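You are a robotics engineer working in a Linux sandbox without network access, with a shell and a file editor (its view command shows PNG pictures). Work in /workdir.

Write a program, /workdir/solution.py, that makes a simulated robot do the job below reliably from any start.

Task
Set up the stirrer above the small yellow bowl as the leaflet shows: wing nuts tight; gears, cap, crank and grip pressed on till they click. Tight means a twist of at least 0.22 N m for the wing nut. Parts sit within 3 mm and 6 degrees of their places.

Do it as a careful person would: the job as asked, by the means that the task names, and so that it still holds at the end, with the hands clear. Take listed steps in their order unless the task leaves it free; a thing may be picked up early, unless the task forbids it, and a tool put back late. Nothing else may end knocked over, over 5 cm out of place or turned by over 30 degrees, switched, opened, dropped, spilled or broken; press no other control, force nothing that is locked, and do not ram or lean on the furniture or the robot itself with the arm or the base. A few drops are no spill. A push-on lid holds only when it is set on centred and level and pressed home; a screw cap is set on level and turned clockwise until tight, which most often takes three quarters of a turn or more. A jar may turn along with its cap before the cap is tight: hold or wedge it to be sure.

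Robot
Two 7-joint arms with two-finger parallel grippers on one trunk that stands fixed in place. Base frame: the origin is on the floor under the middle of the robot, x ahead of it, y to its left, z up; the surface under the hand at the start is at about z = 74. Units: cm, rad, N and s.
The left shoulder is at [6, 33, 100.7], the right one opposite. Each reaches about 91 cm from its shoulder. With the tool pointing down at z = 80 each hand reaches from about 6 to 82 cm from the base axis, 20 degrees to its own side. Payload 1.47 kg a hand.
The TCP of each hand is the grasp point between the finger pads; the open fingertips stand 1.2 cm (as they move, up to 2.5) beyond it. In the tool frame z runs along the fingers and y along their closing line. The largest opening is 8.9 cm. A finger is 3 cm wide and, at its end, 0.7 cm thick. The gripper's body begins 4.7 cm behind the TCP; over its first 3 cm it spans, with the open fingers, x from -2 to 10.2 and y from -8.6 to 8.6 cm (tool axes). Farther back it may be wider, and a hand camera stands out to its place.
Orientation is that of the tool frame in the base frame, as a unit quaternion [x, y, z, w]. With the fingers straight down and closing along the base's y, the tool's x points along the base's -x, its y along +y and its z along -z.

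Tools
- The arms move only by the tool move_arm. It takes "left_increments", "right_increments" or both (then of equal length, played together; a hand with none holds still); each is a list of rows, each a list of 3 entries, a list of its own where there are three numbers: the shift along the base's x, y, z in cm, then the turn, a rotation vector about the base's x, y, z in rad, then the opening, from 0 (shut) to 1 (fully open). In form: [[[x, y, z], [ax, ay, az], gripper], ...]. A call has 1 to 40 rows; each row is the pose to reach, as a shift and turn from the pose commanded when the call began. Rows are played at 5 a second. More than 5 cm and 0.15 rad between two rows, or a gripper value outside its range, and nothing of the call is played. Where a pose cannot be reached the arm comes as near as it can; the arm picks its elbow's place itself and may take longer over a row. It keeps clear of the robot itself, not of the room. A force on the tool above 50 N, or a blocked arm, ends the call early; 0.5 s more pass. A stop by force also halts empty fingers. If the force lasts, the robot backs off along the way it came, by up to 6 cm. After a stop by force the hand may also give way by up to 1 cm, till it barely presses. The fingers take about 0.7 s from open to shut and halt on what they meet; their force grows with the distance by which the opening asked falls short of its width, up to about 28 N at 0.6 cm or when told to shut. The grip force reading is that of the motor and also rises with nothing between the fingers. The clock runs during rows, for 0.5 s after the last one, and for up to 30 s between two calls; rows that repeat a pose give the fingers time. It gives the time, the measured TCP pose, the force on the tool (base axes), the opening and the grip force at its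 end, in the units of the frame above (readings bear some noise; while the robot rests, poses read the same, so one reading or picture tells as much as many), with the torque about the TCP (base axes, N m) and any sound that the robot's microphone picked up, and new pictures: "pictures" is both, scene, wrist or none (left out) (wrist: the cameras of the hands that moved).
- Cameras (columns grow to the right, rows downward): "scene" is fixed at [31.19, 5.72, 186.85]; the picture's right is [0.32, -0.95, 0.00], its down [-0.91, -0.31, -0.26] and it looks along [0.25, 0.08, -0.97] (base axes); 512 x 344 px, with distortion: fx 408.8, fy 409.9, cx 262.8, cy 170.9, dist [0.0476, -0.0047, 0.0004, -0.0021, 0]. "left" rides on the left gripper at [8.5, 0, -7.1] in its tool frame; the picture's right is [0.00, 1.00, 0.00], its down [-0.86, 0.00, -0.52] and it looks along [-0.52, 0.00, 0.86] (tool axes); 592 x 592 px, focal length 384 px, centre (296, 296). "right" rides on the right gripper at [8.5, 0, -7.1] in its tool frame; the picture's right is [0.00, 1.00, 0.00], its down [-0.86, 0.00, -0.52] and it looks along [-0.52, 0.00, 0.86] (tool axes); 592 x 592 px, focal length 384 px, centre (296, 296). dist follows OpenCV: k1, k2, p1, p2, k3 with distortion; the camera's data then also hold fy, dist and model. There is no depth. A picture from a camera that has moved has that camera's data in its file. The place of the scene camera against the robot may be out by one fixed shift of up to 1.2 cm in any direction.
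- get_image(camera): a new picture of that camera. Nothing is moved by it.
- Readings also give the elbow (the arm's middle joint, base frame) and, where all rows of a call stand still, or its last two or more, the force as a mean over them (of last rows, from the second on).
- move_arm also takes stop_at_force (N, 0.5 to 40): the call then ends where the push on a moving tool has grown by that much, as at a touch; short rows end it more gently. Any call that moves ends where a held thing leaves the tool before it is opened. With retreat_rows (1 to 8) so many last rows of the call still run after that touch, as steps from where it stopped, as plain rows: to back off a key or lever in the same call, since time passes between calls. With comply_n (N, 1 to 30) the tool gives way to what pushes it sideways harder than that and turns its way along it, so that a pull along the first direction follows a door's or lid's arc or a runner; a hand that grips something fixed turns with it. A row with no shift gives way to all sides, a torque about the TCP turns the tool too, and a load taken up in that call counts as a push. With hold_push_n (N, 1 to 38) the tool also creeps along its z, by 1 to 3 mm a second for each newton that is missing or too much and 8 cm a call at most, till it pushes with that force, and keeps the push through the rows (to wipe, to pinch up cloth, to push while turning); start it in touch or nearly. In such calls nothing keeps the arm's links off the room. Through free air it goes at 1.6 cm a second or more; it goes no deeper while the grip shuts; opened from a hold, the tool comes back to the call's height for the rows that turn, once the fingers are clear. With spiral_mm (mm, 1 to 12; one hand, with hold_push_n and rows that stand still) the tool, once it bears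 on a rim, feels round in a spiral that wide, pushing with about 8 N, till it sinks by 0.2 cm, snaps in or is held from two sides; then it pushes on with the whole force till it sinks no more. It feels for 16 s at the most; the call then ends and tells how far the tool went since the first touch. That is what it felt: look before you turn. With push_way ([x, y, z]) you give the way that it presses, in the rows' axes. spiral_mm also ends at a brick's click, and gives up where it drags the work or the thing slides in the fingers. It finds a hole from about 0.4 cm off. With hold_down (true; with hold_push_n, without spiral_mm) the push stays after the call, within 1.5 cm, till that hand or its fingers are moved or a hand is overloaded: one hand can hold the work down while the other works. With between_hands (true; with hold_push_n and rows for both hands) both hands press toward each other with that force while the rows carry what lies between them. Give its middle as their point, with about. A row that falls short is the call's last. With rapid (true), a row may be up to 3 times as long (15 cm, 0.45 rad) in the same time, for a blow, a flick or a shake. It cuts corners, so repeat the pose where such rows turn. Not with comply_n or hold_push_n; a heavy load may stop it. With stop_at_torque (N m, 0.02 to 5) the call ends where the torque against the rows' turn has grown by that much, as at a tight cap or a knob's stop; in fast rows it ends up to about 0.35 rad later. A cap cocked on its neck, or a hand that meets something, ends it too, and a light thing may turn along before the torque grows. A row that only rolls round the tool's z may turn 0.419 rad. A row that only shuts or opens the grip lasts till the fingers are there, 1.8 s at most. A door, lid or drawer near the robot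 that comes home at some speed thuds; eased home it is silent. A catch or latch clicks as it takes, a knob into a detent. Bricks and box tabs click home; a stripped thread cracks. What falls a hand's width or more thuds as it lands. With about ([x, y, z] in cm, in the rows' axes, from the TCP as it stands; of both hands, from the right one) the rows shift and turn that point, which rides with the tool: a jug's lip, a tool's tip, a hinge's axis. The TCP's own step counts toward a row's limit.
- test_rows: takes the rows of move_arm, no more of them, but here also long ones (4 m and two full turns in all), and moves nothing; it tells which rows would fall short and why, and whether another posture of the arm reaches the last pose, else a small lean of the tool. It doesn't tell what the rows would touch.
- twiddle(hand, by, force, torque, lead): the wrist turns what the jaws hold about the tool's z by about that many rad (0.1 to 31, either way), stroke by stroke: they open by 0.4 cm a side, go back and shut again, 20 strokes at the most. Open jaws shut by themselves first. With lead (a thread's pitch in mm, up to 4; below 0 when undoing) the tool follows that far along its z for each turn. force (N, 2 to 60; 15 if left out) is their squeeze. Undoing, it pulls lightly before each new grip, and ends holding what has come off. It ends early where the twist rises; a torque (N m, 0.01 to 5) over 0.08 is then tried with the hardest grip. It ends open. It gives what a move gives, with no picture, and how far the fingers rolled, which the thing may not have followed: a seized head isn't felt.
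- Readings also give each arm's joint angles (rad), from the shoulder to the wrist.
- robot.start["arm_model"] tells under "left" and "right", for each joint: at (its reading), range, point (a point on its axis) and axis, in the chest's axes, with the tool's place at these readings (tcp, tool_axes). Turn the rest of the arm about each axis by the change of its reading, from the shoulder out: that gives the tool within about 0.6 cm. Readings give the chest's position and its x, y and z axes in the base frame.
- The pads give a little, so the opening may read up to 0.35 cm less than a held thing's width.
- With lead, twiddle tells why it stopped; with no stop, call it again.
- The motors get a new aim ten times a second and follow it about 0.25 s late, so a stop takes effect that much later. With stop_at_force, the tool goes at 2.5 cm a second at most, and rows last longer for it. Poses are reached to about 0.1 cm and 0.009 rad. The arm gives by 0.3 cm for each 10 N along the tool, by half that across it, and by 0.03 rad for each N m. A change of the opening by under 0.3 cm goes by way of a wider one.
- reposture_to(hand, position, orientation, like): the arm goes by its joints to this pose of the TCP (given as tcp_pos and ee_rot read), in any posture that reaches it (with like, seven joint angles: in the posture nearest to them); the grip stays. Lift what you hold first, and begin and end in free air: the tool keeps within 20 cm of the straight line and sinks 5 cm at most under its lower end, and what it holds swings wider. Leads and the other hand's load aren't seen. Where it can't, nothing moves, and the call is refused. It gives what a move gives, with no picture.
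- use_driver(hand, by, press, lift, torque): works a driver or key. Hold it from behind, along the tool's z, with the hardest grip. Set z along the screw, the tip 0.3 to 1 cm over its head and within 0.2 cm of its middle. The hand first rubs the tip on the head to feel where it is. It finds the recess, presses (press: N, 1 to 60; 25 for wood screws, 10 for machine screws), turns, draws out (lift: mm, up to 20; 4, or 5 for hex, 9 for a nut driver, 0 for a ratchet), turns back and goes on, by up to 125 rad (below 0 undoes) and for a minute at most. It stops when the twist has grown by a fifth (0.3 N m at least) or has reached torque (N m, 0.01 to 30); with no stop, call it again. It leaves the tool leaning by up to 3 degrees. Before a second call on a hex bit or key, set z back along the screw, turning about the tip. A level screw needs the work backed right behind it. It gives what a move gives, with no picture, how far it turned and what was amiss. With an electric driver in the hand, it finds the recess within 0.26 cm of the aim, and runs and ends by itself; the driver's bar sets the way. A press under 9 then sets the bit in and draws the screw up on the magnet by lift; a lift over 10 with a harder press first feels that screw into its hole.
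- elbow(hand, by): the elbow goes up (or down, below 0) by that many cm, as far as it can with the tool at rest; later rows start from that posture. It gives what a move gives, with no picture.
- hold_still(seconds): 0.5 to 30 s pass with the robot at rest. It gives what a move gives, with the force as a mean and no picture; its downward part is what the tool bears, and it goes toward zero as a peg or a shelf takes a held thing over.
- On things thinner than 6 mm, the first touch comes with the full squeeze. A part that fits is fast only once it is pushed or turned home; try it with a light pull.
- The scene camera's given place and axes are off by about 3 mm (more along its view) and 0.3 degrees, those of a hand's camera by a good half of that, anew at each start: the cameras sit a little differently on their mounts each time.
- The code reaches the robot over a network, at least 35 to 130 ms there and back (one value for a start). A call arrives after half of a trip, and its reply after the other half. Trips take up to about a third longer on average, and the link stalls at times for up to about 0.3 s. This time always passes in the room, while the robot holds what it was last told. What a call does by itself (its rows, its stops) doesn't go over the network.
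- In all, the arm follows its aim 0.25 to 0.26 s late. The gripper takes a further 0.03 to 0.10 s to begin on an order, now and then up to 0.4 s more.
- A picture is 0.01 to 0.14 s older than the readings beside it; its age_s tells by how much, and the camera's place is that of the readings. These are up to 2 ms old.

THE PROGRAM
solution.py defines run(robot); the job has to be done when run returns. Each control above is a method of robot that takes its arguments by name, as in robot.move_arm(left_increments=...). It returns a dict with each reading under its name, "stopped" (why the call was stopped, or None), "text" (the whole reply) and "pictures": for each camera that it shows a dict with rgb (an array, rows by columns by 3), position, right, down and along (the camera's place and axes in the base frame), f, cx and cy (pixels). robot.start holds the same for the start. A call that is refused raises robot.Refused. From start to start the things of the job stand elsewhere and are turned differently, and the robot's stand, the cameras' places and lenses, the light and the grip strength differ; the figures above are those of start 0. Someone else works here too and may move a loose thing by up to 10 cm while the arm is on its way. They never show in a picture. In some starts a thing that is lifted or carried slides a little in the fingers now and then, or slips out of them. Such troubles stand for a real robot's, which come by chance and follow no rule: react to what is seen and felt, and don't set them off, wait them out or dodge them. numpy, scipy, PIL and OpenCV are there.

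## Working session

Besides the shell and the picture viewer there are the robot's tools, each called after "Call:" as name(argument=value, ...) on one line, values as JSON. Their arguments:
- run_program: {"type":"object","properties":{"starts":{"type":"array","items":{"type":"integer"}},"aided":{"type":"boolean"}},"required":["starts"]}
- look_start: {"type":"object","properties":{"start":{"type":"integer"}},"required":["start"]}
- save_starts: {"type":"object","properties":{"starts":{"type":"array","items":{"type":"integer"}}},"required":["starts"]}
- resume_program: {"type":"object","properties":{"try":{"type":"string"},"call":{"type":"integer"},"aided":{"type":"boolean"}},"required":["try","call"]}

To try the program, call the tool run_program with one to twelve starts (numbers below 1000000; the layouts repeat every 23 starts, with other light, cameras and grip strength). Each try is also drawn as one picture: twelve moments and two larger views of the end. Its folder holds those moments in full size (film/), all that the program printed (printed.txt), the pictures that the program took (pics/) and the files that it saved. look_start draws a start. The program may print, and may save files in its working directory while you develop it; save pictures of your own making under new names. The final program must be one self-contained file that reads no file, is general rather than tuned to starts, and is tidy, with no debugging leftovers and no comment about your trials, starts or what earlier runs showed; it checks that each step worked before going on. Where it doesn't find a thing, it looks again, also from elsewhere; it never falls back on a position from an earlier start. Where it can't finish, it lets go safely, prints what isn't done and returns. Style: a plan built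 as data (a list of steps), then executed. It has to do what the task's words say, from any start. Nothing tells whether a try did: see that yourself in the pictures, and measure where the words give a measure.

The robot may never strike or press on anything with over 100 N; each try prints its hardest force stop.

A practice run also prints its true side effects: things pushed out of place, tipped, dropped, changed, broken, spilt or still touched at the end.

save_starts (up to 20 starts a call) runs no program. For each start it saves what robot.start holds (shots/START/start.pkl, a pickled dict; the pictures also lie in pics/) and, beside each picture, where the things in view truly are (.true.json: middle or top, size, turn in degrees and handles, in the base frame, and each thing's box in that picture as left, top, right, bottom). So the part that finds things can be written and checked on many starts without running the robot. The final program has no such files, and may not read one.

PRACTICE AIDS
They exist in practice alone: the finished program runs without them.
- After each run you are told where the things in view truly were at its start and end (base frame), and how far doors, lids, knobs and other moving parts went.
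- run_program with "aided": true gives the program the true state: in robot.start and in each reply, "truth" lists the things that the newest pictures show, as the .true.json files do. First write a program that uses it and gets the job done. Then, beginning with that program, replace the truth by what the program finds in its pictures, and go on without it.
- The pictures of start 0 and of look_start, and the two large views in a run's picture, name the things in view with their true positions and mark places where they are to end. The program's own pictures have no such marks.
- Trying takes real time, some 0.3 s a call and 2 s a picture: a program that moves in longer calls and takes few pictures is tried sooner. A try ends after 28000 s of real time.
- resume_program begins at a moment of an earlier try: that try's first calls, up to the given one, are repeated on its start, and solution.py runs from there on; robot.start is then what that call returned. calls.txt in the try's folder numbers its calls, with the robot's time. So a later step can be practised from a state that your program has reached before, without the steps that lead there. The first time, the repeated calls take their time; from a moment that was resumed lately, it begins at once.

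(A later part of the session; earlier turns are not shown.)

```bash
cd /workdir; ls; wc -l src/*.py dev/*; cat src/00_head.py src/10_geometry.py src/20_shapes.py
```

```text
dev
pics
runs
shots
solution.py
src
src_old1
start0
    12 src/00_head.py
   125 src/10_geometry.py
   176 src/20_shapes.py
   395 src/30_sight.py
   141 src/40_arm.py
   214 src/50_room.py
   169 src/60_grasps.py
   392 src/70_work.py
    22 src/80_plan.py
    78 dev/base.py
     4 dev/build.sh
    21 dev/camtools.py
    24 dev/col.py
     4 dev/ed.py
    42 dev/kin.py
    23 dev/lib0.py
    31 dev/lib1.py
    15 dev/m1.py
    31 dev/m1b.py
    21 dev/m2.py
    24 dev/m3.py
    19 dev/m4.py
    41 dev/m5.py
    10 dev/m6.py
    16 dev/m7.py
    15 dev/map.py
    14 dev/ortho.py
    12 dev/show.py
    14 dev/t_bias.py
    34 dev/t_det.py
     4 dev/t_pin.py
    20 dev/t_pin2.py
    48 dev/t_plan.py
     8 dev/truth.py
     3 dev/v1.py
    12 dev/v2.py
     8 dev/v3.py
    14 dev/v4.py
    11 dev/x_1.py
    26 dev/x_survey.py
    67 dev/x_trace.py
  2360 total
"""Sets up the bowl stirrer as its leaflet shows."""

import functools
import itertools
import math
from dataclasses import dataclass, field

import cv2
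import numpy as np
from scipy.spatial import ConvexHull, cKDTree
from scipy.spatial.transform import Rotation

# ---------------------------------------------------------------- geometry

X, Y, Z = np.eye(3)
TABLE = 74.0


def unit(vector):
    return np.asarray(vector, float) / np.linalg.norm(vector)


def frame(position=(0, 0, 0), rotation=np.eye(3)):
    pose = np.eye(4)
    pose[:3, :3], pose[:3, 3] = rotation, position
    return pose


def shift(x=0.0, y=0.0, z=0.0):
    return frame((x, y, z))


def turn(vector):
    return frame(rotation=Rotation.from_rotvec(vector).as_matrix())


def inverse(pose):
    return frame(-pose[:3, :3].T @ pose[:3, 3], pose[:3, :3].T)


def apply(pose, points):
    return np.asarray(points) @ pose[:3, :3].T + pose[:3, 3]


def rotation_vector(pose):
    return Rotation.from_matrix(pose[:3, :3]).as_rotvec()


def difference(new, old):
    """Shift and turn, in the base's axes, that lead from one pose to another."""
    return np.r_[new[:3, 3] - old[:3, 3], rotation_vector(new[:3, :3] @ old[:3, :3].T)]


def moved(pose, step):
    """The pose after a shift and a turn about its own origin, in the base's axes."""
    return frame(pose[:3, 3] + step[:3], turn(step[3:])[:3, :3] @ pose[:3, :3])


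def yaw_of(pose):
    return math.atan2(pose[1, 0], pose[0, 0])


def wrap(angle, period=2 * np.pi):
    return (angle + period / 2) % period - period / 2


def circle(radius, z, x=0.0, y=0.0):
    angles = np.linspace(0, 2 * np.pi, 24 if radius < 2 else 60, endpoint=False)
    radius *= 1 + angles[1] ** 2 / 12
    return np.c_[x + radius * np.cos(angles), y + radius * np.sin(angles), np.full_like(angles, z)]


def rounded(x0, x1, half, corner, z):
    """Outline of a rectangle with round corners."""
    angles = np.linspace(0, np.pi / 2, 4)
    centres = [(x1 - corner, half - corner), (x0 + corner, half - corner),
               (x0 + corner, corner - half), (x1 - corner, corner - half)]
    return np.array([(x + corner * np.cos(a + k * np.pi / 2), y + corner * np.sin(a + k * np.pi / 2), z)
                     for k, (x, y) in enumerate(centres) for a in angles])


def corners(xs, ys, zs):
    return np.array(list(itertools.product(xs, ys, zs)), float)


class Solid:
    """The convex hull of some points."""

    def __init__(self, *groups):
        points = np.vstack(groups)
        hull = ConvexHull(points)
        self.points = points[hull.vertices]
        self.faces = points[hull.simplices]
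        self.planes = np.unique(hull.equations.round(5), axis=0)
        self.centre = (points.min(0) + points.max(0)) / 2
        self.radius = np.linalg.norm(points - self.centre, axis=1).max()

    def distance(self, points):
        return (points @ self.planes[:, :3].T + self.planes[:, 3]).max(-1)

    def hides(self, eye, points, margin):
        """Which of the points cannot be seen from the eye."""
        rays = points - eye
        nearest = np.clip(rays @ (self.centre - eye) / (rays ** 2).sum(1), 0, 1)[:, None] * rays + eye
        hidden = np.linalg.norm(nearest - self.centre, axis=1) < self.radius + margin
        if hidden.any():
            outside = self.planes[:, :3] @ eye + self.planes[:, 3] - margin
            rate = rays[hidden] @ self.planes[:, :3].T + 1e-9
            when = -outside / rate
            enter = np.where(rate < 0, when, 0).max(1)
            hidden[hidden] = enter < np.minimum(np.where(rate > 0, when, 1).min(1), 1)
        return hidden

    def surface(self, spacing):
        """Points spread over the surface."""
        points = []
        for a, b, c in self.faces:
            n = int(max(np.linalg.norm([b - a, c - a, c - b], axis=1)) / spacing) + 1
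            i, j = np.nonzero(np.add.outer(np.arange(n + 1), np.arange(n + 1)) <= n)
            points.append(a + np.outer(i / n, b - a) + np.outer(j / n, c - a))
        points = np.vstack(points)
        return points[np.unique((points / spacing).round(), axis=0, return_index=True)[1]]


def lathe(*profile, x=0.0):
    """A solid of revolution from pairs of radius and height."""
    return Solid(*[circle(radius, z, x) for radius, z in profile])


def slab(x0, x1, half, corner, z0, z1):
    return Solid(rounded(x0, x1, half, corner, z0), rounded(x0, x1, half, corner, z1))


def box(xs, ys, zs):
    return Solid(corners(xs, ys, zs))


# ---------------------------------------------------------------- the things

@dataclass(eq=False)
class Hold:
    """A line on a thing along which the pads can close on it: z runs up the line and y across it."""

    pose: np.ndarray
    length: float
    width: float
    cost: float = 0.0


def holds(low, high, width, x=0.0, turns=(0,), cost=0.0):
    return [Hold(shift(x, 0, low) @ turn(Z * angle), high - low, width, cost) for angle in turns]


@dataclass(eq=False)
class Shape:
    """A kind of thing, in its own frame; z is up once it is in its place."""

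    name: str
    solids: list                                # convex pieces; the first `painted` bear the colour
    rims: list = field(default_factory=list)    # edges of holes in faces that look along z
    colour: str = ""
    painted: int = 9
    rests: tuple = ((0, 0),)                    # pitch and roll of the ways in which it may lie
    period: float = 0.0                         # the least turn about z that shows; 0 if it is round
    count: int = 1
    wires: list = field(default_factory=list)   # pieces that take up room but are seen through
    holds: list = field(default_factory=list)
    mouth: np.ndarray = None                    # the opening through which its rims are seen, if it is hollow
    flip: np.ndarray = None                     # the move that turns it over, if it looks the same then
    tips: "Shape" = None                        # the ends of the pins on which it takes other parts

    def cloud(self):
        return np.vstack([solid.surface(0.5 if solid.radius < 6 else 0.9) for solid in self.solids + self.wires])

    def points(self):
        return np.vstack([solid.points for solid in self.solids + self.wires])

    def heart(self):
        """The middle of the coloured pieces."""
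        points = np.vstack([solid.points for solid in self.solids[:self.painted]])
        return (points.min(0) + points.max(0)) / 2


@dataclass(eq=False)
class Thing:
    shape: Shape
    pose: np.ndarray
    carrier: "Thing" = None                     # what it has been mounted on

    @property
    def heart(self):
        return apply(self.pose, self.shape.heart)

    @property
    def cloud(self):
        return apply(self.pose, self.shape.cloud)


QUARTER = np.pi / 2
PLATE_TOP, ROD_TOP, ROD_SPREAD, BEATER_SPREAD, CRANK_THROW = 1.4, 15.4, 12.8, 2.8, 5.0


def pin(low, top, x=0.0):
    return lathe((0.39, low), (0.39, top - 0.1), (0.29, top), x=x)


def tips(top, *xs):
    return Shape("tips", [pin(top - 1.45, top, x) for x in xs], [circle(0.29, top, x) for x in xs])


def turned_over(height):
    return shift(z=height) @ turn(X * np.pi)


def tube(name, length, grips):
    return Shape(name, [lathe((1.08, 0), (1.08, length))], [circle(0.46, length)], "black",
                 rests=((0, 0), (QUARTER, 0)), count=2, holds=grips, flip=turned_over(length))


def beater(colour, top):
    solids = [lathe((1.98, 0), (1.98, 1.5)), lathe((1.3, -1.5), (1.59, -1.2), (1.59, 0)),
              pin(1.5, top), lathe((0.25, -5.6), (0.25, -1.5))]
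    cage = lathe((0.3, -11.1), (1.3, -10.1), (1.3, -7), (0.25, -5.6))
    grips = (holds(1.75, top, 0.78) + holds(0.25, 1.5, 3.96, cost=0.3) + holds(-0.8, 1.5, 3.96, cost=0.2)
             + holds(-5.2, -1.7, 0.55, cost=0.8))
    return Shape(colour + " beater", solids, [], colour, 2, ((1.48, 0), (0, 0)), wires=[cage], holds=grips,
                 tips=tips(top, 0))


def wing(side):
    points = [(0.7, 0.25), (1.5, 0.3), (2.1, 1.35), (2.05, 2.15), (1.35, 2.2), (0.7, 1.25)]
    return Solid([(side * x, y, z) for x, z in points for y in (-0.16, 0.16)])


BASE = Shape("base", [slab(-14.92, 14.92, 7.43, 0.75, 0, PLATE_TOP)]
             + [pin(PLATE_TOP, ROD_TOP, x) for x in (-ROD_SPREAD, ROD_SPREAD)],
             [circle(6.85, 1.8), circle(5.98, 1.8)], period=np.pi, tips=tips(ROD_TOP, -ROD_SPREAD, ROD_SPREAD))
RACK = Shape("rack", [box((-8.2, 8.2), (-2.8, 2.8), zs) for zs in ((11.3, 12.5), (0, 0.5))]
             + [box(xs, (-2.8, 2.8), (0.5, 11.3)) for xs in ((-8.2, -7.2), (7.2, 8.2))],
             [circle(1.73, 12.5, x) for x in (-3.7, 3.7)], period=np.pi)
STRIP = Shape("peg strip", [box((-11, 11), (-2.4, 2.4), (0, 0.8))], period=np.pi,
              wires=[box((-9, 9), (-0.5, 0.5), (0.8, 3.0))])
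LEAFLET = Shape("leaflet", [box((0, 19), (-21, 21), (0, 0.4)),
                            Solid(corners((0, 0.5), (-21, 21), (0.5,)), corners((15, 15.5), (-21, 21), (26.6,)))],
                period=2 * np.pi)
BOWL = Shape("bowl", [lathe((9.98, 7.5), (9.98, 8.2))], [circle(8.81, 6.95), circle(6.03, 1.83)],
             wires=[lathe((5.6, 0), (6.2, 1.8), (9.1, 7), (9.1, 7.5))], mouth=circle(8.7, 8.2),
             holds=[Hold(shift(0, 9.45, 7.9) @ turn(-X * 0.3) @ shift(z=-1.6) @ turn(Z * angle), 2.0, 1.3)
                    for angle in (0, np.pi)])
BOWL.cloud = np.vstack([circle(radius, z) for radius, z in (
    (2, 0.3), (4, 0.3), (5.6, 0), (6.1, 1.8), (6.8, 3.1), (7.5, 4.4), (8.2, 5.7), (8.9, 7), (8.9, 8.2), (10, 7.5), (10, 8.2))])
BRIDGE = Shape("bridge", [slab(-14.47, 14.47, 2.58, 0.57, 0, 1.2)],
               [circle(radius, 1.2, side * x) for radius, x in ((1.67, BEATER_SPREAD), (0.48, ROD_SPREAD))
                for side in (1, -1)], period=np.pi,
               holds=[holds(0.2, 1.2, 5.16, x, cost=0.05 * abs(x))[0] for x in (0, 5.5, -5.5, 8.5, -8.5)])
PILLAR = tube("pillar", 8.15, holds(6.5, 8.15, 2.16) + holds(3.5, 8.15, 2.16, cost=0.1))
SPACER = tube("spacer", 2.2, holds(0.35, 2.2, 2.16))
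CLAMP = Shape("rim clamp", [slab(-1.35, 4.01, 1.29, 0.47, 0, 1)], [circle(0.47, 1)], "blue",
              rests=((0, 0), (0, QUARTER)), period=2 * np.pi, count=2, flip=turned_over(1),
              holds=holds(0.22, 1, 2.58, 0.5, (0, np.pi)) + holds(0.22, 1, 5.36, 1.33, (QUARTER, -QUARTER), 0.3))
NUT = Shape("wing nut", [lathe((0.89, 0), (0.89, 1.2)), wing(1), wing(-1)], [circle(0.42, 1.2)], "grey",
            period=np.pi, count=2, holds=holds(0.3, 1.2, 1.78))
WHITE, RED = beater("white", 4.5), beater("red", 5.4)
GEAR = Shape("gear", [lathe((2.63, 0), (2.63, 0.82)), lathe((1.09, 0.82), (1.09, 2))], [circle(0.42, 2)], "orange",
             count=2, holds=holds(1.0, 2, 2.18))
CAP = Shape("cap", [lathe((0.78, 0), (0.78, 1.2), (0.58, 1.38))], [], "black", rests=((0, 0), (QUARTER, 0)),
            holds=holds(0.25, 1.2, 1.56))
GRIP = Shape("grip", [lathe((1.08, 0), (1.08, 1.6)), lathe((1.08, 1.6), (1.23, 1.95), (1.23, 2.63), (0.98, 2.93))],
             [], "black", rests=((0, 0), (1.5, 0)), holds=holds(0.9, 2.63, 2.46))
CRANK = Shape("crank", [lathe((1.09, 0), (1.09, 1.87)),
                        Solid(*[rounded(x, x + 0.9, half, 0.4, z) for x, half in ((-1.07, 1.03), (4.8, 0.73))
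                                for z in (1.87, 2.8)]),
                        pin(2.8, 4.25, CRANK_THROW)], [], "red", 2,
              ((0.36, 0.15), (0.36, -0.15), (0, QUARTER), (0, -QUARTER)), 2 * np.pi,
              holds=holds(0.3, 1.87, 2.18, 0, (0, np.pi)) + holds(0.2, 2.8, 6.78, 2.31, (QUARTER, -QUARTER), 0.8),
              tips=tips(4.25, CRANK_THROW))
POST = Shape("arm's foot", [lathe((7, 0), (7, 34))])
LOOSE = (GEAR, CLAMP, CRANK, RED, WHITE, PILLAR, GRIP, SPACER, CAP, NUT)

MOUNT = frame((8.5, 0, -7.12), np.array([[0, -0.856, -0.517], [1, 0, 0], [0, -0.517, 0.856]]))
FULL_WIDTH = 8.88
FINGER_EDGES = np.array([[(1.11, 4.45, 1.09), (-1.09, 4.45, 1.08)], [(-1.51, 4.45, 0.62), (-1.51, 4.45, -2.39)],
                         [(1.59, 5.12, 0.7), (1.59, 5.12, -0.56)], [(1.49, 4.75, 1.04), (1.49, 5.14, 1.04)],
                         [(1.18, 5.52, -0.62), (1.18, 5.53, -2.69)]])


def tip_reach(width):
    """How far the fingertips stand beyond the TCP at an opening."""
    return float(np.interp(width, [0, 2.7, 4.0, 5.3, 7.1, 8.9], [2.48, 2.52, 2.42, 2.26, 1.88, 1.22]))


@functools.lru_cache(maxsize=None)
def finger_solids(width):
    tip, half = tip_reach(width), width / 2
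    knuckle = corners((-1.3, 1.3), np.array([-2, 0]) + 5.75 + 0.33 * width, np.array([-1.3, 0.9]) + tip - 7.7)
    pivot = corners((-1.5, 1.5), (half + 0.3, half + 1.75), (tip - 4.9, tip - 3.5))
    parts = [corners((-1.5, 1.5), (half, half + 0.7), (tip - 1.4, tip)),
             corners((-1.5, 1.5), (half, half + 1.35), (tip - 4.2, tip - 1.3)),
             np.vstack([pivot, knuckle]),
             np.vstack([pivot, corners((-1.5, 1.5), (1.0, 2.6), (-6, -4.7))])]
    return [Solid(points * (1, side, 1)) for points in parts for side in (1, -1)]


HAND_BODY = [Solid(corners((-2.1, 2.1), (-4.6, 4.6), (-4.7,)), corners((-3.1, 3.1), (-5.4, 5.4), (-7,)),
                   corners((-4, 4), (-5.4, 5.4), (-16,))),
             box((-6, -3), (-1.8, 1.8), (-12.8, -8.4)),
             Solid(corners((7.3, 10.6), (-1.6, 1.6), (-9.6, -6.2)), corners((3,), (-1, 1), (-13.2, -11))),
             lathe((4.7, -15), (4.7, -31))]
```

```bash
cd /workdir; cat src/30_sight.py
```

```text
# ---------------------------------------------------------------- sight

class View:
    """One picture of a hand's camera."""

    def __init__(self, picture, arm):
        self.arm, self.width = arm, round(arm.width, 1)
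        self.rgb = np.asarray(picture["rgb"], np.float32)
        self.focal, self.middle = picture["f"], np.array([picture["cx"], picture["cy"]]) - 0.5
        axes = Rotation.from_matrix(np.array([picture[k] for k in ("right", "down", "along")]).T)
        self.given = frame(picture["position"] - arm.camera_offset, axes.as_matrix())
        self.tool = self.given @ inverse(MOUNT)

    @property
    def pose(self):
        return self.given @ self.arm.camera_error

    def project(self, points):
        local = apply(inverse(self.pose), points)
        return local[..., :2] / np.maximum(local[..., 2:], 0.5) * self.focal + self.middle

    def on_level(self, pixels, height):
        """Where the rays through some pixels meet a level plane."""
        flat = (np.asarray(pixels, float) - self.middle) / self.focal
        rays = np.concatenate([flat, np.ones_like(flat[..., :1])], -1) @ self.pose[:3, :3].T
        return self.pose[:3, 3] + rays * (height - self.pose[2, 3]) / np.minimum(rays[..., 2:], -1e-3)

    def sample(self, image, pixels):
        pixels = np.asarray(pixels, np.float32)
        return cv2.remap(image, pixels[..., 0], pixels[..., 1], cv2.INTER_LINEAR, borderMode=cv2.BORDER_REPLICATE)

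    def hulls(self, pose, solids):
        return [cv2.convexHull((16 * self.project(apply(pose, solid.points))).astype(np.int32)) for solid in solids]

    def cover(self, pose, solids, grow=0):
        """The pixels that some solids cover."""
        mask = np.zeros(self.rgb.shape[:2], np.uint8)
        for hull in self.hulls(pose, solids):
            cv2.fillConvexPoly(mask, hull, 1, shift=4)
        return cv2.dilate(mask, np.ones((2 * grow + 1,) * 2, np.uint8))

    def unblocked(self):
        """The pixels that the hand leaves free."""
        mask = 1 - self.cover(self.tool, finger_solids(self.width), 5)
        mask[-22:] = 0
        return mask

    def colours(self):
        """Masks of the colours, judged against the table's wood."""
        logs = np.log(cv2.GaussianBlur(self.rgb, (0, 0), 0.7) + 4)
        red, blue, light = logs[..., 0] - logs[..., 1], logs[..., 2] - logs[..., 1], logs[..., 1]
        wood = (red > 0.12) & (red < 0.4) & (blue < -0.2) & (blue > -0.55) & (light > 3.8)
        if wood.mean() > 0.15:
            self.arm.tint = np.median(red[wood]), np.median(blue[wood])
        red, blue = red - self.arm.tint[0], blue - self.arm.tint[1]
        light = light - (np.median(light[wood]) if wood.mean() > 0.03 else np.log(self.rgb.mean()))
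        masks = {"black": (red < 0.02) & (red > -0.3) & ((light < -0.3) & (blue > 0.15) | (light < -0.75)),
                 "grey": (red < -0.07) & (red > -0.3) & (blue > 0.11) & (light > -0.6),
                 "white": (red < -0.05) & (red > -0.3) & (blue > 0.07) & (light > -0.25),
                 "blue": (red < -0.3) & (blue > 0.45),
                 "orange": (red > 0.2) & (blue < -0.07) & (light > -1.2) & (blue < 0.3 - 0.6 * red),
                 "red": (red > 0.36) & (blue > -0.15),
                 "wood": (np.abs(red) < 0.1) & (np.abs(blue) < 0.11) & (light > -0.6)}
        return {name: mask.astype(np.uint8) & self.unblocked for name, mask in masks.items()}

    def glitter(self):
        """How strong the fine contrast is, as on thin bright metal, from 0 to 1."""
        light = np.log(self.rgb.mean(-1) + 20)
        detail = np.abs(cv2.GaussianBlur(light, (0, 0), 0.8) - cv2.medianBlur(cv2.medianBlur(light, 5), 5))
        return np.clip(cv2.GaussianBlur(detail, (0, 0), 2) / 0.08, 0, 1) * self.unblocked

    def shows(self, points, others=(), margin=0.12):
        """Which points lie in the picture and behind neither the fingers nor other things."""
        pixels = self.project(points)
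        seen = ((pixels > 6) & (pixels < np.array(self.rgb.shape[1::-1]) - 7)).all(-1)
        blockers = [(self.tool, finger_solids(self.width))] + [(t.pose, t.shape.solids + t.shape.wires) for t in others]
        for pose, solids in blockers:
            back = inverse(pose)
            eye, local = apply(back, self.pose[:3, 3]), apply(back, points)
            for solid in solids:
                seen &= ~solid.hides(eye, local, margin)
        return seen


def outline(thing, view, others=()):
    """Points along the visible edges of a thing, and the outward directions there in the picture."""
    eye = apply(inverse(thing.pose), view.pose[:3, 3])
    loops = [(solid.points, solid) for solid in thing.shape.solids]
    loops += [(rim, None) for rim in thing.shape.rims if eye[2] > rim[0, 2] + 0.25 * np.linalg.norm(eye - rim[0])]
    points, normals = [], []
    for loop, own in loops:
        pixels = view.project(apply(thing.pose, loop))
        order = cv2.convexHull(pixels.astype(np.float32), returnPoints=False).ravel()
        order = np.r_[order, order[0]]
        sides = np.diff(pixels[order], axis=0)
        ends = np.r_[0, np.cumsum(np.linalg.norm(sides, axis=1) + 1e-9)]
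        along = np.arange(0.5, ends[-1], max(2.5, ends[-1] / 150))
        side = np.searchsorted(ends, along) - 1
        share = ((along - ends[side]) / np.diff(ends)[side])[:, None]
        local = loop[order[side]] * (1 - share) + loop[order[side + 1]] * share
        free = np.ones(len(local), bool)
        if thing.shape.mouth is not None and not own:
            radius, _, height = thing.shape.mouth[0]
            crossing = local + (eye - local) * (height - local[:, 2:]) / (eye[2] - local[:, 2:])
            free = np.linalg.norm(crossing[:, :2], axis=1) < radius
        else:
            for solid in thing.shape.solids:
                if solid is not own:
                    free &= ~solid.hides(eye, local, 0.02 if own else -0.03)
        points.append(local[free])
        normals.append((sides[side, ::-1] * (1, -1) / np.diff(ends)[side, None])[free])
    points, normals = apply(thing.pose, np.vstack(points)), np.vstack(normals)
    seen = view.shows(points, [other for other in others if other is not thing])
    return points[seen], normals[seen]


def edge_offsets(view, pixels, normals, reach):
    """How far along each normal the clearest edge lies, and how clear it is (0 to 1)."""
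    steps = np.arange(-reach - 1, reach + 1.01, 0.5)
    line = pixels[:, None] + normals[:, None] * steps[:, None]
    across = normals[:, None, ::-1] * (0.8, -0.8)
    profile = sum(view.sample(view.rgb, line + k * across) for k in (-1, 0, 1)) / 3
    level = (profile[:, 2:] + profile[:, :-2]).mean(-1) / 2
    strength = np.linalg.norm(profile[:, 2:] - profile[:, :-2], axis=-1) / np.sqrt(level.mean(1, keepdims=True) + 20)
    peaks = (strength[:, 1:-1] >= strength[:, 2:]) & (strength[:, 1:-1] >= strength[:, :-2])
    liking = peaks * strength[:, 1:-1] / (1 + (steps[2:-2] / reach) ** 2)
    rows, best = np.arange(len(pixels)), liking.argmax(1) + 1
    low, top, high = (strength[rows, best + k] for k in (-1, 0, 1))
    offsets = steps[best + 1] + 0.25 * np.clip((high - low) / (2 * top - low - high + 1e-6), -1, 1)
    return offsets, np.clip(top - 0.4, 0, 1.5) / 1.5 * peaks[rows, best - 1]


def finger_outline(view):
    """Points along the straight edges of the wide open fingers, and their normals in the picture."""
    points, normals = [], []
    for edge, side in itertools.product(FINGER_EDGES, (1, -1)):
        ends = apply(view.tool, edge * (1, side, 1))
        line = np.linspace(*ends, 3 + int(2 * np.linalg.norm(edge[1] - edge[0])))
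        points.append(line)
        normals += [unit(np.diff(view.project(ends), axis=0)[0])[::-1] * (1, -1)] * len(line)
    return np.vstack(points), np.array(normals)


def edge_equations(points, normals, view, reach):
    """How far edges are missed, the weights of that, and its slopes by a point's place and the camera's pose."""
    if len(points) < 6:
        return np.zeros(0), np.zeros(0), np.zeros((0, 3)), np.zeros((0, 6))
    offsets, clarity = edge_offsets(view, view.project(points), normals, reach)
    local = apply(inverse(view.pose), points)
    slope = np.c_[normals, -(normals * local[:, :2]).sum(1) / local[:, 2]] * view.focal / local[:, 2:]
    weights = clarity / (1 + (offsets / (0.4 * reach)) ** 2) ** 2
    return offsets, weights, slope @ view.pose[:3, :3].T, -np.c_[slope, np.cross(local, slope)]


def stiffness(spreads, axes=np.eye(3), lever=np.zeros(3)):
    """The weight of a prior on a pose, from its spreads (cm and rad) along and about axes through a point."""
    local = np.kron(np.eye(2), axes.T) @ np.block([[np.eye(3), np.cross(lever, np.eye(3))], [np.zeros((3, 3)), np.eye(3)]])
    return local.T @ np.diag(1 / np.square(spreads)) @ local


FLAT = stiffness((3, 3, 0.01, 0.002, 0.002, 0.5))
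PROPPED = stiffness((3, 3, 0.5, 0.15, 0.15, 0.5))
CAMERA = stiffness((0.15, 0.15, 0.15, 0.003, 0.003, 0.003))


def lying_prior(thing):
    return PROPPED if thing.shape in (RED, WHITE, CRANK) else FLAT


def fit(things, views, others=(), reaches=(5, 4, 3, 2, 2), priors=None, arms=()):
    """Moves things, and the cameras of the given arms on their mounts, till the edges in the views agree."""
    priors = [lying_prior(thing) for thing in things] if priors is None else priors
    origins = [thing.pose for thing in things]
    size = 6 * (len(things) + len(arms))
    for reach in reaches:
        matrix, vector = np.zeros((size, size)), np.zeros(size)
        drifts = [difference(thing.pose, origin) for thing, origin in zip(things, origins)]
        drifts += [difference(arm.camera_error, np.eye(4)) for arm in arms]
        for k, (prior, drift) in enumerate(zip(priors + [CAMERA] * len(arms), drifts)):
            matrix[6 * k:6 * k + 6, 6 * k:6 * k + 6], vector[6 * k:6 * k + 6] = prior, -prior @ drift
        for view in views:
            mount = 6 * (len(things) + arms.index(view.arm)) + np.arange(6) if view.arm in arms else None
            terms = []
            for k, thing in enumerate(things):
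                points, normals = outline(thing, view, others)
                offsets, weights, by_place, by_camera = edge_equations(points, normals, view, reach)
                slopes = np.c_[by_place, np.cross(points[:len(offsets)] - thing.pose[:3, 3], by_place)]
                terms.append((6 * k + np.arange(6), slopes, offsets, weights) if mount is None else
                             (np.r_[6 * k + np.arange(6), mount], np.c_[slopes, by_camera], offsets, weights))
            if mount is not None and view.width > FULL_WIDTH - 0.1:
                offsets, weights, _, by_camera = edge_equations(*finger_outline(view), view, reach)
                terms.append((mount, by_camera, offsets, 0.5 * weights))
            for columns, slopes, offsets, weights in terms:
                matrix[np.ix_(columns, columns)] += slopes.T @ (slopes * weights[:, None])
                vector[columns] += slopes.T @ (weights * offsets)
        steps = np.linalg.solve(matrix, vector).reshape(-1, 6)
        for thing, step in zip(things, steps):
            thing.pose = moved(thing.pose, step)
        for arm, step in zip(arms, steps[len(things):]):
            arm.camera_error = moved(arm.camera_error, step)


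def edge_match(things, views, others=()):
    """The share of the outlines of some things that the views bear out."""
    weights = np.concatenate([[]] + [edge_equations(*outline(thing, view, others), view, 3)[1]
                                     for thing in things for view in views])
    return weights.sum() / (len(weights) + 10)


def silhouette(thing, view):
    """A window of the picture round a thing's coloured pieces, and the pixels in it that they cover."""
    hulls = view.hulls(thing.pose, thing.shape.solids[:thing.shape.painted])
    pixels, size = np.vstack(hulls)[:, 0] // 16, np.array(view.unblocked.shape[::-1])
    low = np.clip(pixels.min(0) - 8, 0, size - 1)
    high = np.clip(pixels.max(0) + 9, low + 1, size)
    window = np.s_[low[1]:high[1], low[0]:high[0]]
    inside = np.zeros((high - low)[::-1], np.uint8)
    for hull in hulls:
        cv2.fillConvexPoly(inside, (hull - 16 * low).astype(np.int32), 1, shift=4)
    return window, inside & view.unblocked[window]


def colour_match(thing, view):
    """How well a thing's silhouette and its colour's patch cover each other."""
    window, inside = silhouette(thing, view)
    patch = view.colours[thing.shape.colour][window] & cv2.dilate(inside, np.ones((11, 11), np.uint8))
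    return np.count_nonzero(inside & patch) / (np.count_nonzero(inside | patch) + 5)


def likeness(thing, view):
    """A coarse match: the colour, and for a beater the glitter of its wires."""
    merit = colour_match(thing, view)
    if thing.shape.colour and thing.shape.wires:
        line = np.outer(np.r_[-10.5:-2:0.4, 2:4.5:0.4], Z)
        merit *= 0.5 + 0.6 * view.sample(view.glitter, view.project(apply(thing.pose, line))[None]).mean()
    return merit


def settle(thing, views):
    """Shifts and tips a thing that may lie propped up for as long as its coarse match grows."""
    best = sum(likeness(thing, view) for view in views)
    across = np.cross(Z, thing.pose[:3, 2] + 0.1 * thing.pose[:3, 0])
    ways = np.vstack([np.eye(6)[:3], np.r_[0, 0, 0, 0.15 * Z], np.r_[0, 0, 0, 0.15 * unit(across)]])
    for size in (0.6, 0.6, 0.3, 0.3, 0.15):
        for way, sign in itertools.product(ways if len(views) > 1 else ways[[0, 1, 3]], (1, -1)):
            trial = Thing(thing.shape, moved(thing.pose, sign * size * way))
            merit = sum(likeness(trial, view) for view in views)
            if merit > best + 0.002 and apply(trial.pose, thing.shape.points)[:, 2].min() > TABLE - 0.3:
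                best, thing.pose = merit, trial.pose


def showing(thing, views, others=()):
    """The views in which the middle of a thing is not hidden."""
    others = [other for other in others if other is not thing]
    return [view for view in views if view.shows(thing.heart[None], others)[0]]


def match(thing, views, others=()):
    """How sure it is that a thing is where it is thought to be, from 0 to 1."""
    edges = edge_match([thing], views, others)
    if not thing.shape.colour:
        return edges
    patches = sorted(colour_match(thing, view) for view in views)
    return math.sqrt(edges * np.mean(patches[len(patches) // 3:])) if patches else 0.0


def resting(shape, rest, yaw, xy=(0, 0), level=TABLE):
    """The pose of a thing that lies in one of its ways, with its middle over a point."""
    pose = turn(Z * yaw) @ turn(Y * rest[0]) @ turn(X * rest[1])
    pose[:2, 3] = xy - apply(pose, shape.heart)[:2]
    pose[2, 3] = level - apply(pose, shape.points)[:, 2].min()
    return pose


def find_large(shape, views, middle, span, others=(), yaws=None):
    """Finds a large thing within a span about a point by the level edges on its first solid."""
    scale, top = 3, shape.solids[0].points[:, 2].max()
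    half = int(np.abs(shape.solids[0].points[:, :2]).max() * 1.45 * scale)
    xs, ys = (c + np.arange(-s * scale - half, s * scale + half + 1) / scale for c, s in zip(middle, span))
    grid = np.stack([*np.meshgrid(xs, ys), np.full((len(ys), len(xs)), TABLE + top)], -1)
    edges, count = 0, 0.5
    for view in views:
        pixels = view.project(grid)
        free = np.pad(view.unblocked[2:-2, 2:-2], 2)
        for other in others:
            free &= 1 - view.cover(other.pose, other.shape.solids + other.shape.wires, 3)
        seen = view.sample(free, pixels)[..., None]
        flat = np.log(view.sample(cv2.GaussianBlur(view.rgb, (0, 0), 1), pixels) + 20)
        gx, gy = (cv2.Sobel(flat, -1, *order) / 8 for order in ((1, 0), (0, 1)))
        tensor = np.dstack([(gx * gx - gy * gy).sum(-1), 2 * (gx * gy).sum(-1)])
        edges = edges + seen * tensor / (np.linalg.norm(tensor, axis=-1, keepdims=True) + 0.008)
        count = count + seen
    edges = cv2.GaussianBlur((edges / count).astype(np.float32), (0, 0), 0.8)
    points, normals = [], []
    for loop in [shape.solids[0].points] + [rim for rim in shape.rims if abs(rim[0, 2] - top) < 0.6]:
        loop = cv2.convexHull(loop[:, :2].astype(np.float32))[:, 0]
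        for a, b in zip(loop, np.roll(loop, -1, 0)):
            line = np.linspace(a, b, int(np.linalg.norm(b - a) * scale) + 1, endpoint=False)
            points += list(line)
            normals += [math.atan2(*(b - a)[::-1]) + QUARTER] * len(line)
    found = []
    for yaw in np.arange(0, shape.period + 0.01, 0.04) if yaws is None else yaws:
        column, row = (np.array(points) @ turn(Z * yaw)[:2, :2].T * scale + half).round().astype(int).T
        template = np.zeros((2 * half + 1, 2 * half + 1, 2), np.float32)
        template[row, column] = np.c_[np.cos(2 * (np.array(normals) + yaw)), np.sin(2 * (np.array(normals) + yaw))]
        _, best, _, (column, row) = cv2.minMaxLoc(cv2.matchTemplate(edges, template, cv2.TM_CCORR))
        found.append((best, xs[column + half], ys[row + half], yaw))
    _, x, y, yaw = max(found)
    thing = Thing(shape, shift(x, y, TABLE) @ turn(Z * yaw))
    fit([thing], views, others, (8, 6, 4, 3, 2))
    return thing


def guesses(shapes, view, others, allowed):
    """Things that would explain the patches of their colour in a view, each with its merit."""
    mask = view.colours[shapes[0].colour].copy()
    if shapes[0].colour in ("grey", "white"):
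        for other in others:
            if other.shape in (BASE, BRIDGE, LEAFLET):
                mask &= 1 - view.cover(other.pose, other.shape.solids, 2)
    mask = cv2.morphologyEx(mask, cv2.MORPH_CLOSE, np.ones((3, 3), np.uint8))
    if shapes[0] is not NUT:
        mask = cv2.morphologyEx(mask, cv2.MORPH_OPEN, np.ones((5, 5), np.uint8))
    _, _, stats, centres = cv2.connectedComponentsWithStats(mask)
    for area, centre in zip(stats[1:, cv2.CC_STAT_AREA], centres[1:]):
        spot = view.on_level(centre, TABLE + 1)
        size = area * (np.linalg.norm(spot - view.pose[:3, 3]) / view.focal) ** 2
        if not 0.6 < size < 45 or not allowed(spot):
            continue
        for shape in shapes:
            for rest in shape.rests:
                period = shape.period if rest == (0, 0) else 2 * np.pi
                yaws = np.arange(0, period + 0.01, 0.09 if shape.wires else 0.26)
                things = [centred(Thing(shape, resting(shape, rest, yaw)), view, centre) for yaw in yaws]
                merits = [likeness(thing, view) for thing in things]
                yield max(merits), things[int(np.argmax(merits))]


def centred(thing, view, pixel):
    """Shifts a thing on its level till the middle of its silhouette falls on a pixel."""
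    height = thing.heart[2]
    spot = view.on_level(pixel, height)
    thing.pose = frame(spot - thing.heart) @ thing.pose
    (rows, columns), inside = silhouette(thing, view)
    if inside.any():
        middle = np.mean(np.nonzero(inside), axis=1)[::-1] + (columns.start, rows.start)
        thing.pose = frame(spot - view.on_level(middle, height)) @ thing.pose
    return thing


def reversed_thing(thing):
    """The thing turned end for end about its middle."""
    return Thing(thing.shape, frame(thing.heart) @ turn(Z * np.pi) @ frame(-thing.heart) @ thing.pose)


def find_small(wanted, views, others, allowed):
    """Finds as many things of each shape as the wanted list names, as far as the views show them."""
    candidates = []
    for colour in {shape.colour for shape in wanted}:
        shapes = [shape for shape in LOOSE if shape.colour == colour]
        tried = []
        for merit, thing in sorted((guess for view in views for guess in guesses(shapes, view, others, allowed)),
                                   key=lambda guess: -guess[0]):
            start, axis = thing.heart, thing.pose[:3, 2]
            if merit < (0.2 if thing.shape is NUT else 0.4) or sum(
                    shape is thing.shape and np.linalg.norm(start - heart) < 0.8 and axis @ was > 0.95
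                    for shape, heart, was in tried) >= 2:
                continue
            tried.append((thing.shape, start, axis))
            seen = showing(thing, views, others)
            if lying_prior(thing) is PROPPED:
                settle(thing, seen)
            two_ended = thing.shape is CLAMP or axis[2] < 0.5 and thing.shape in (CAP, GRIP)
            for variant in [thing, reversed_thing(thing)] if two_ended else [thing]:
                fit([variant], seen, others, (7, 5, 3, 2))
                candidates.append((match(variant, seen, others) * len(seen) / (len(seen) + 0.2), variant))
    found, taken, missing = [], [t for t in others if t.shape in LOOSE], list(wanted)
    for merit, thing in sorted(candidates, key=lambda candidate: -candidate[0]):
        if merit > 0.3 and not any(overlap(thing, other) for other in taken):
            taken.append(thing)
            if thing.shape in missing:
                missing.remove(thing.shape)
                found.append(thing)
    return found


def overlap(one, other):
    """Whether the middle of either thing lies within the other."""
    return any(solid.distance(apply(inverse(a.pose), b.heart)) < 0.4
               for a, b in ((one, other), (other, one)) for solid in a.shape.solids + a.shape.wires)
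```

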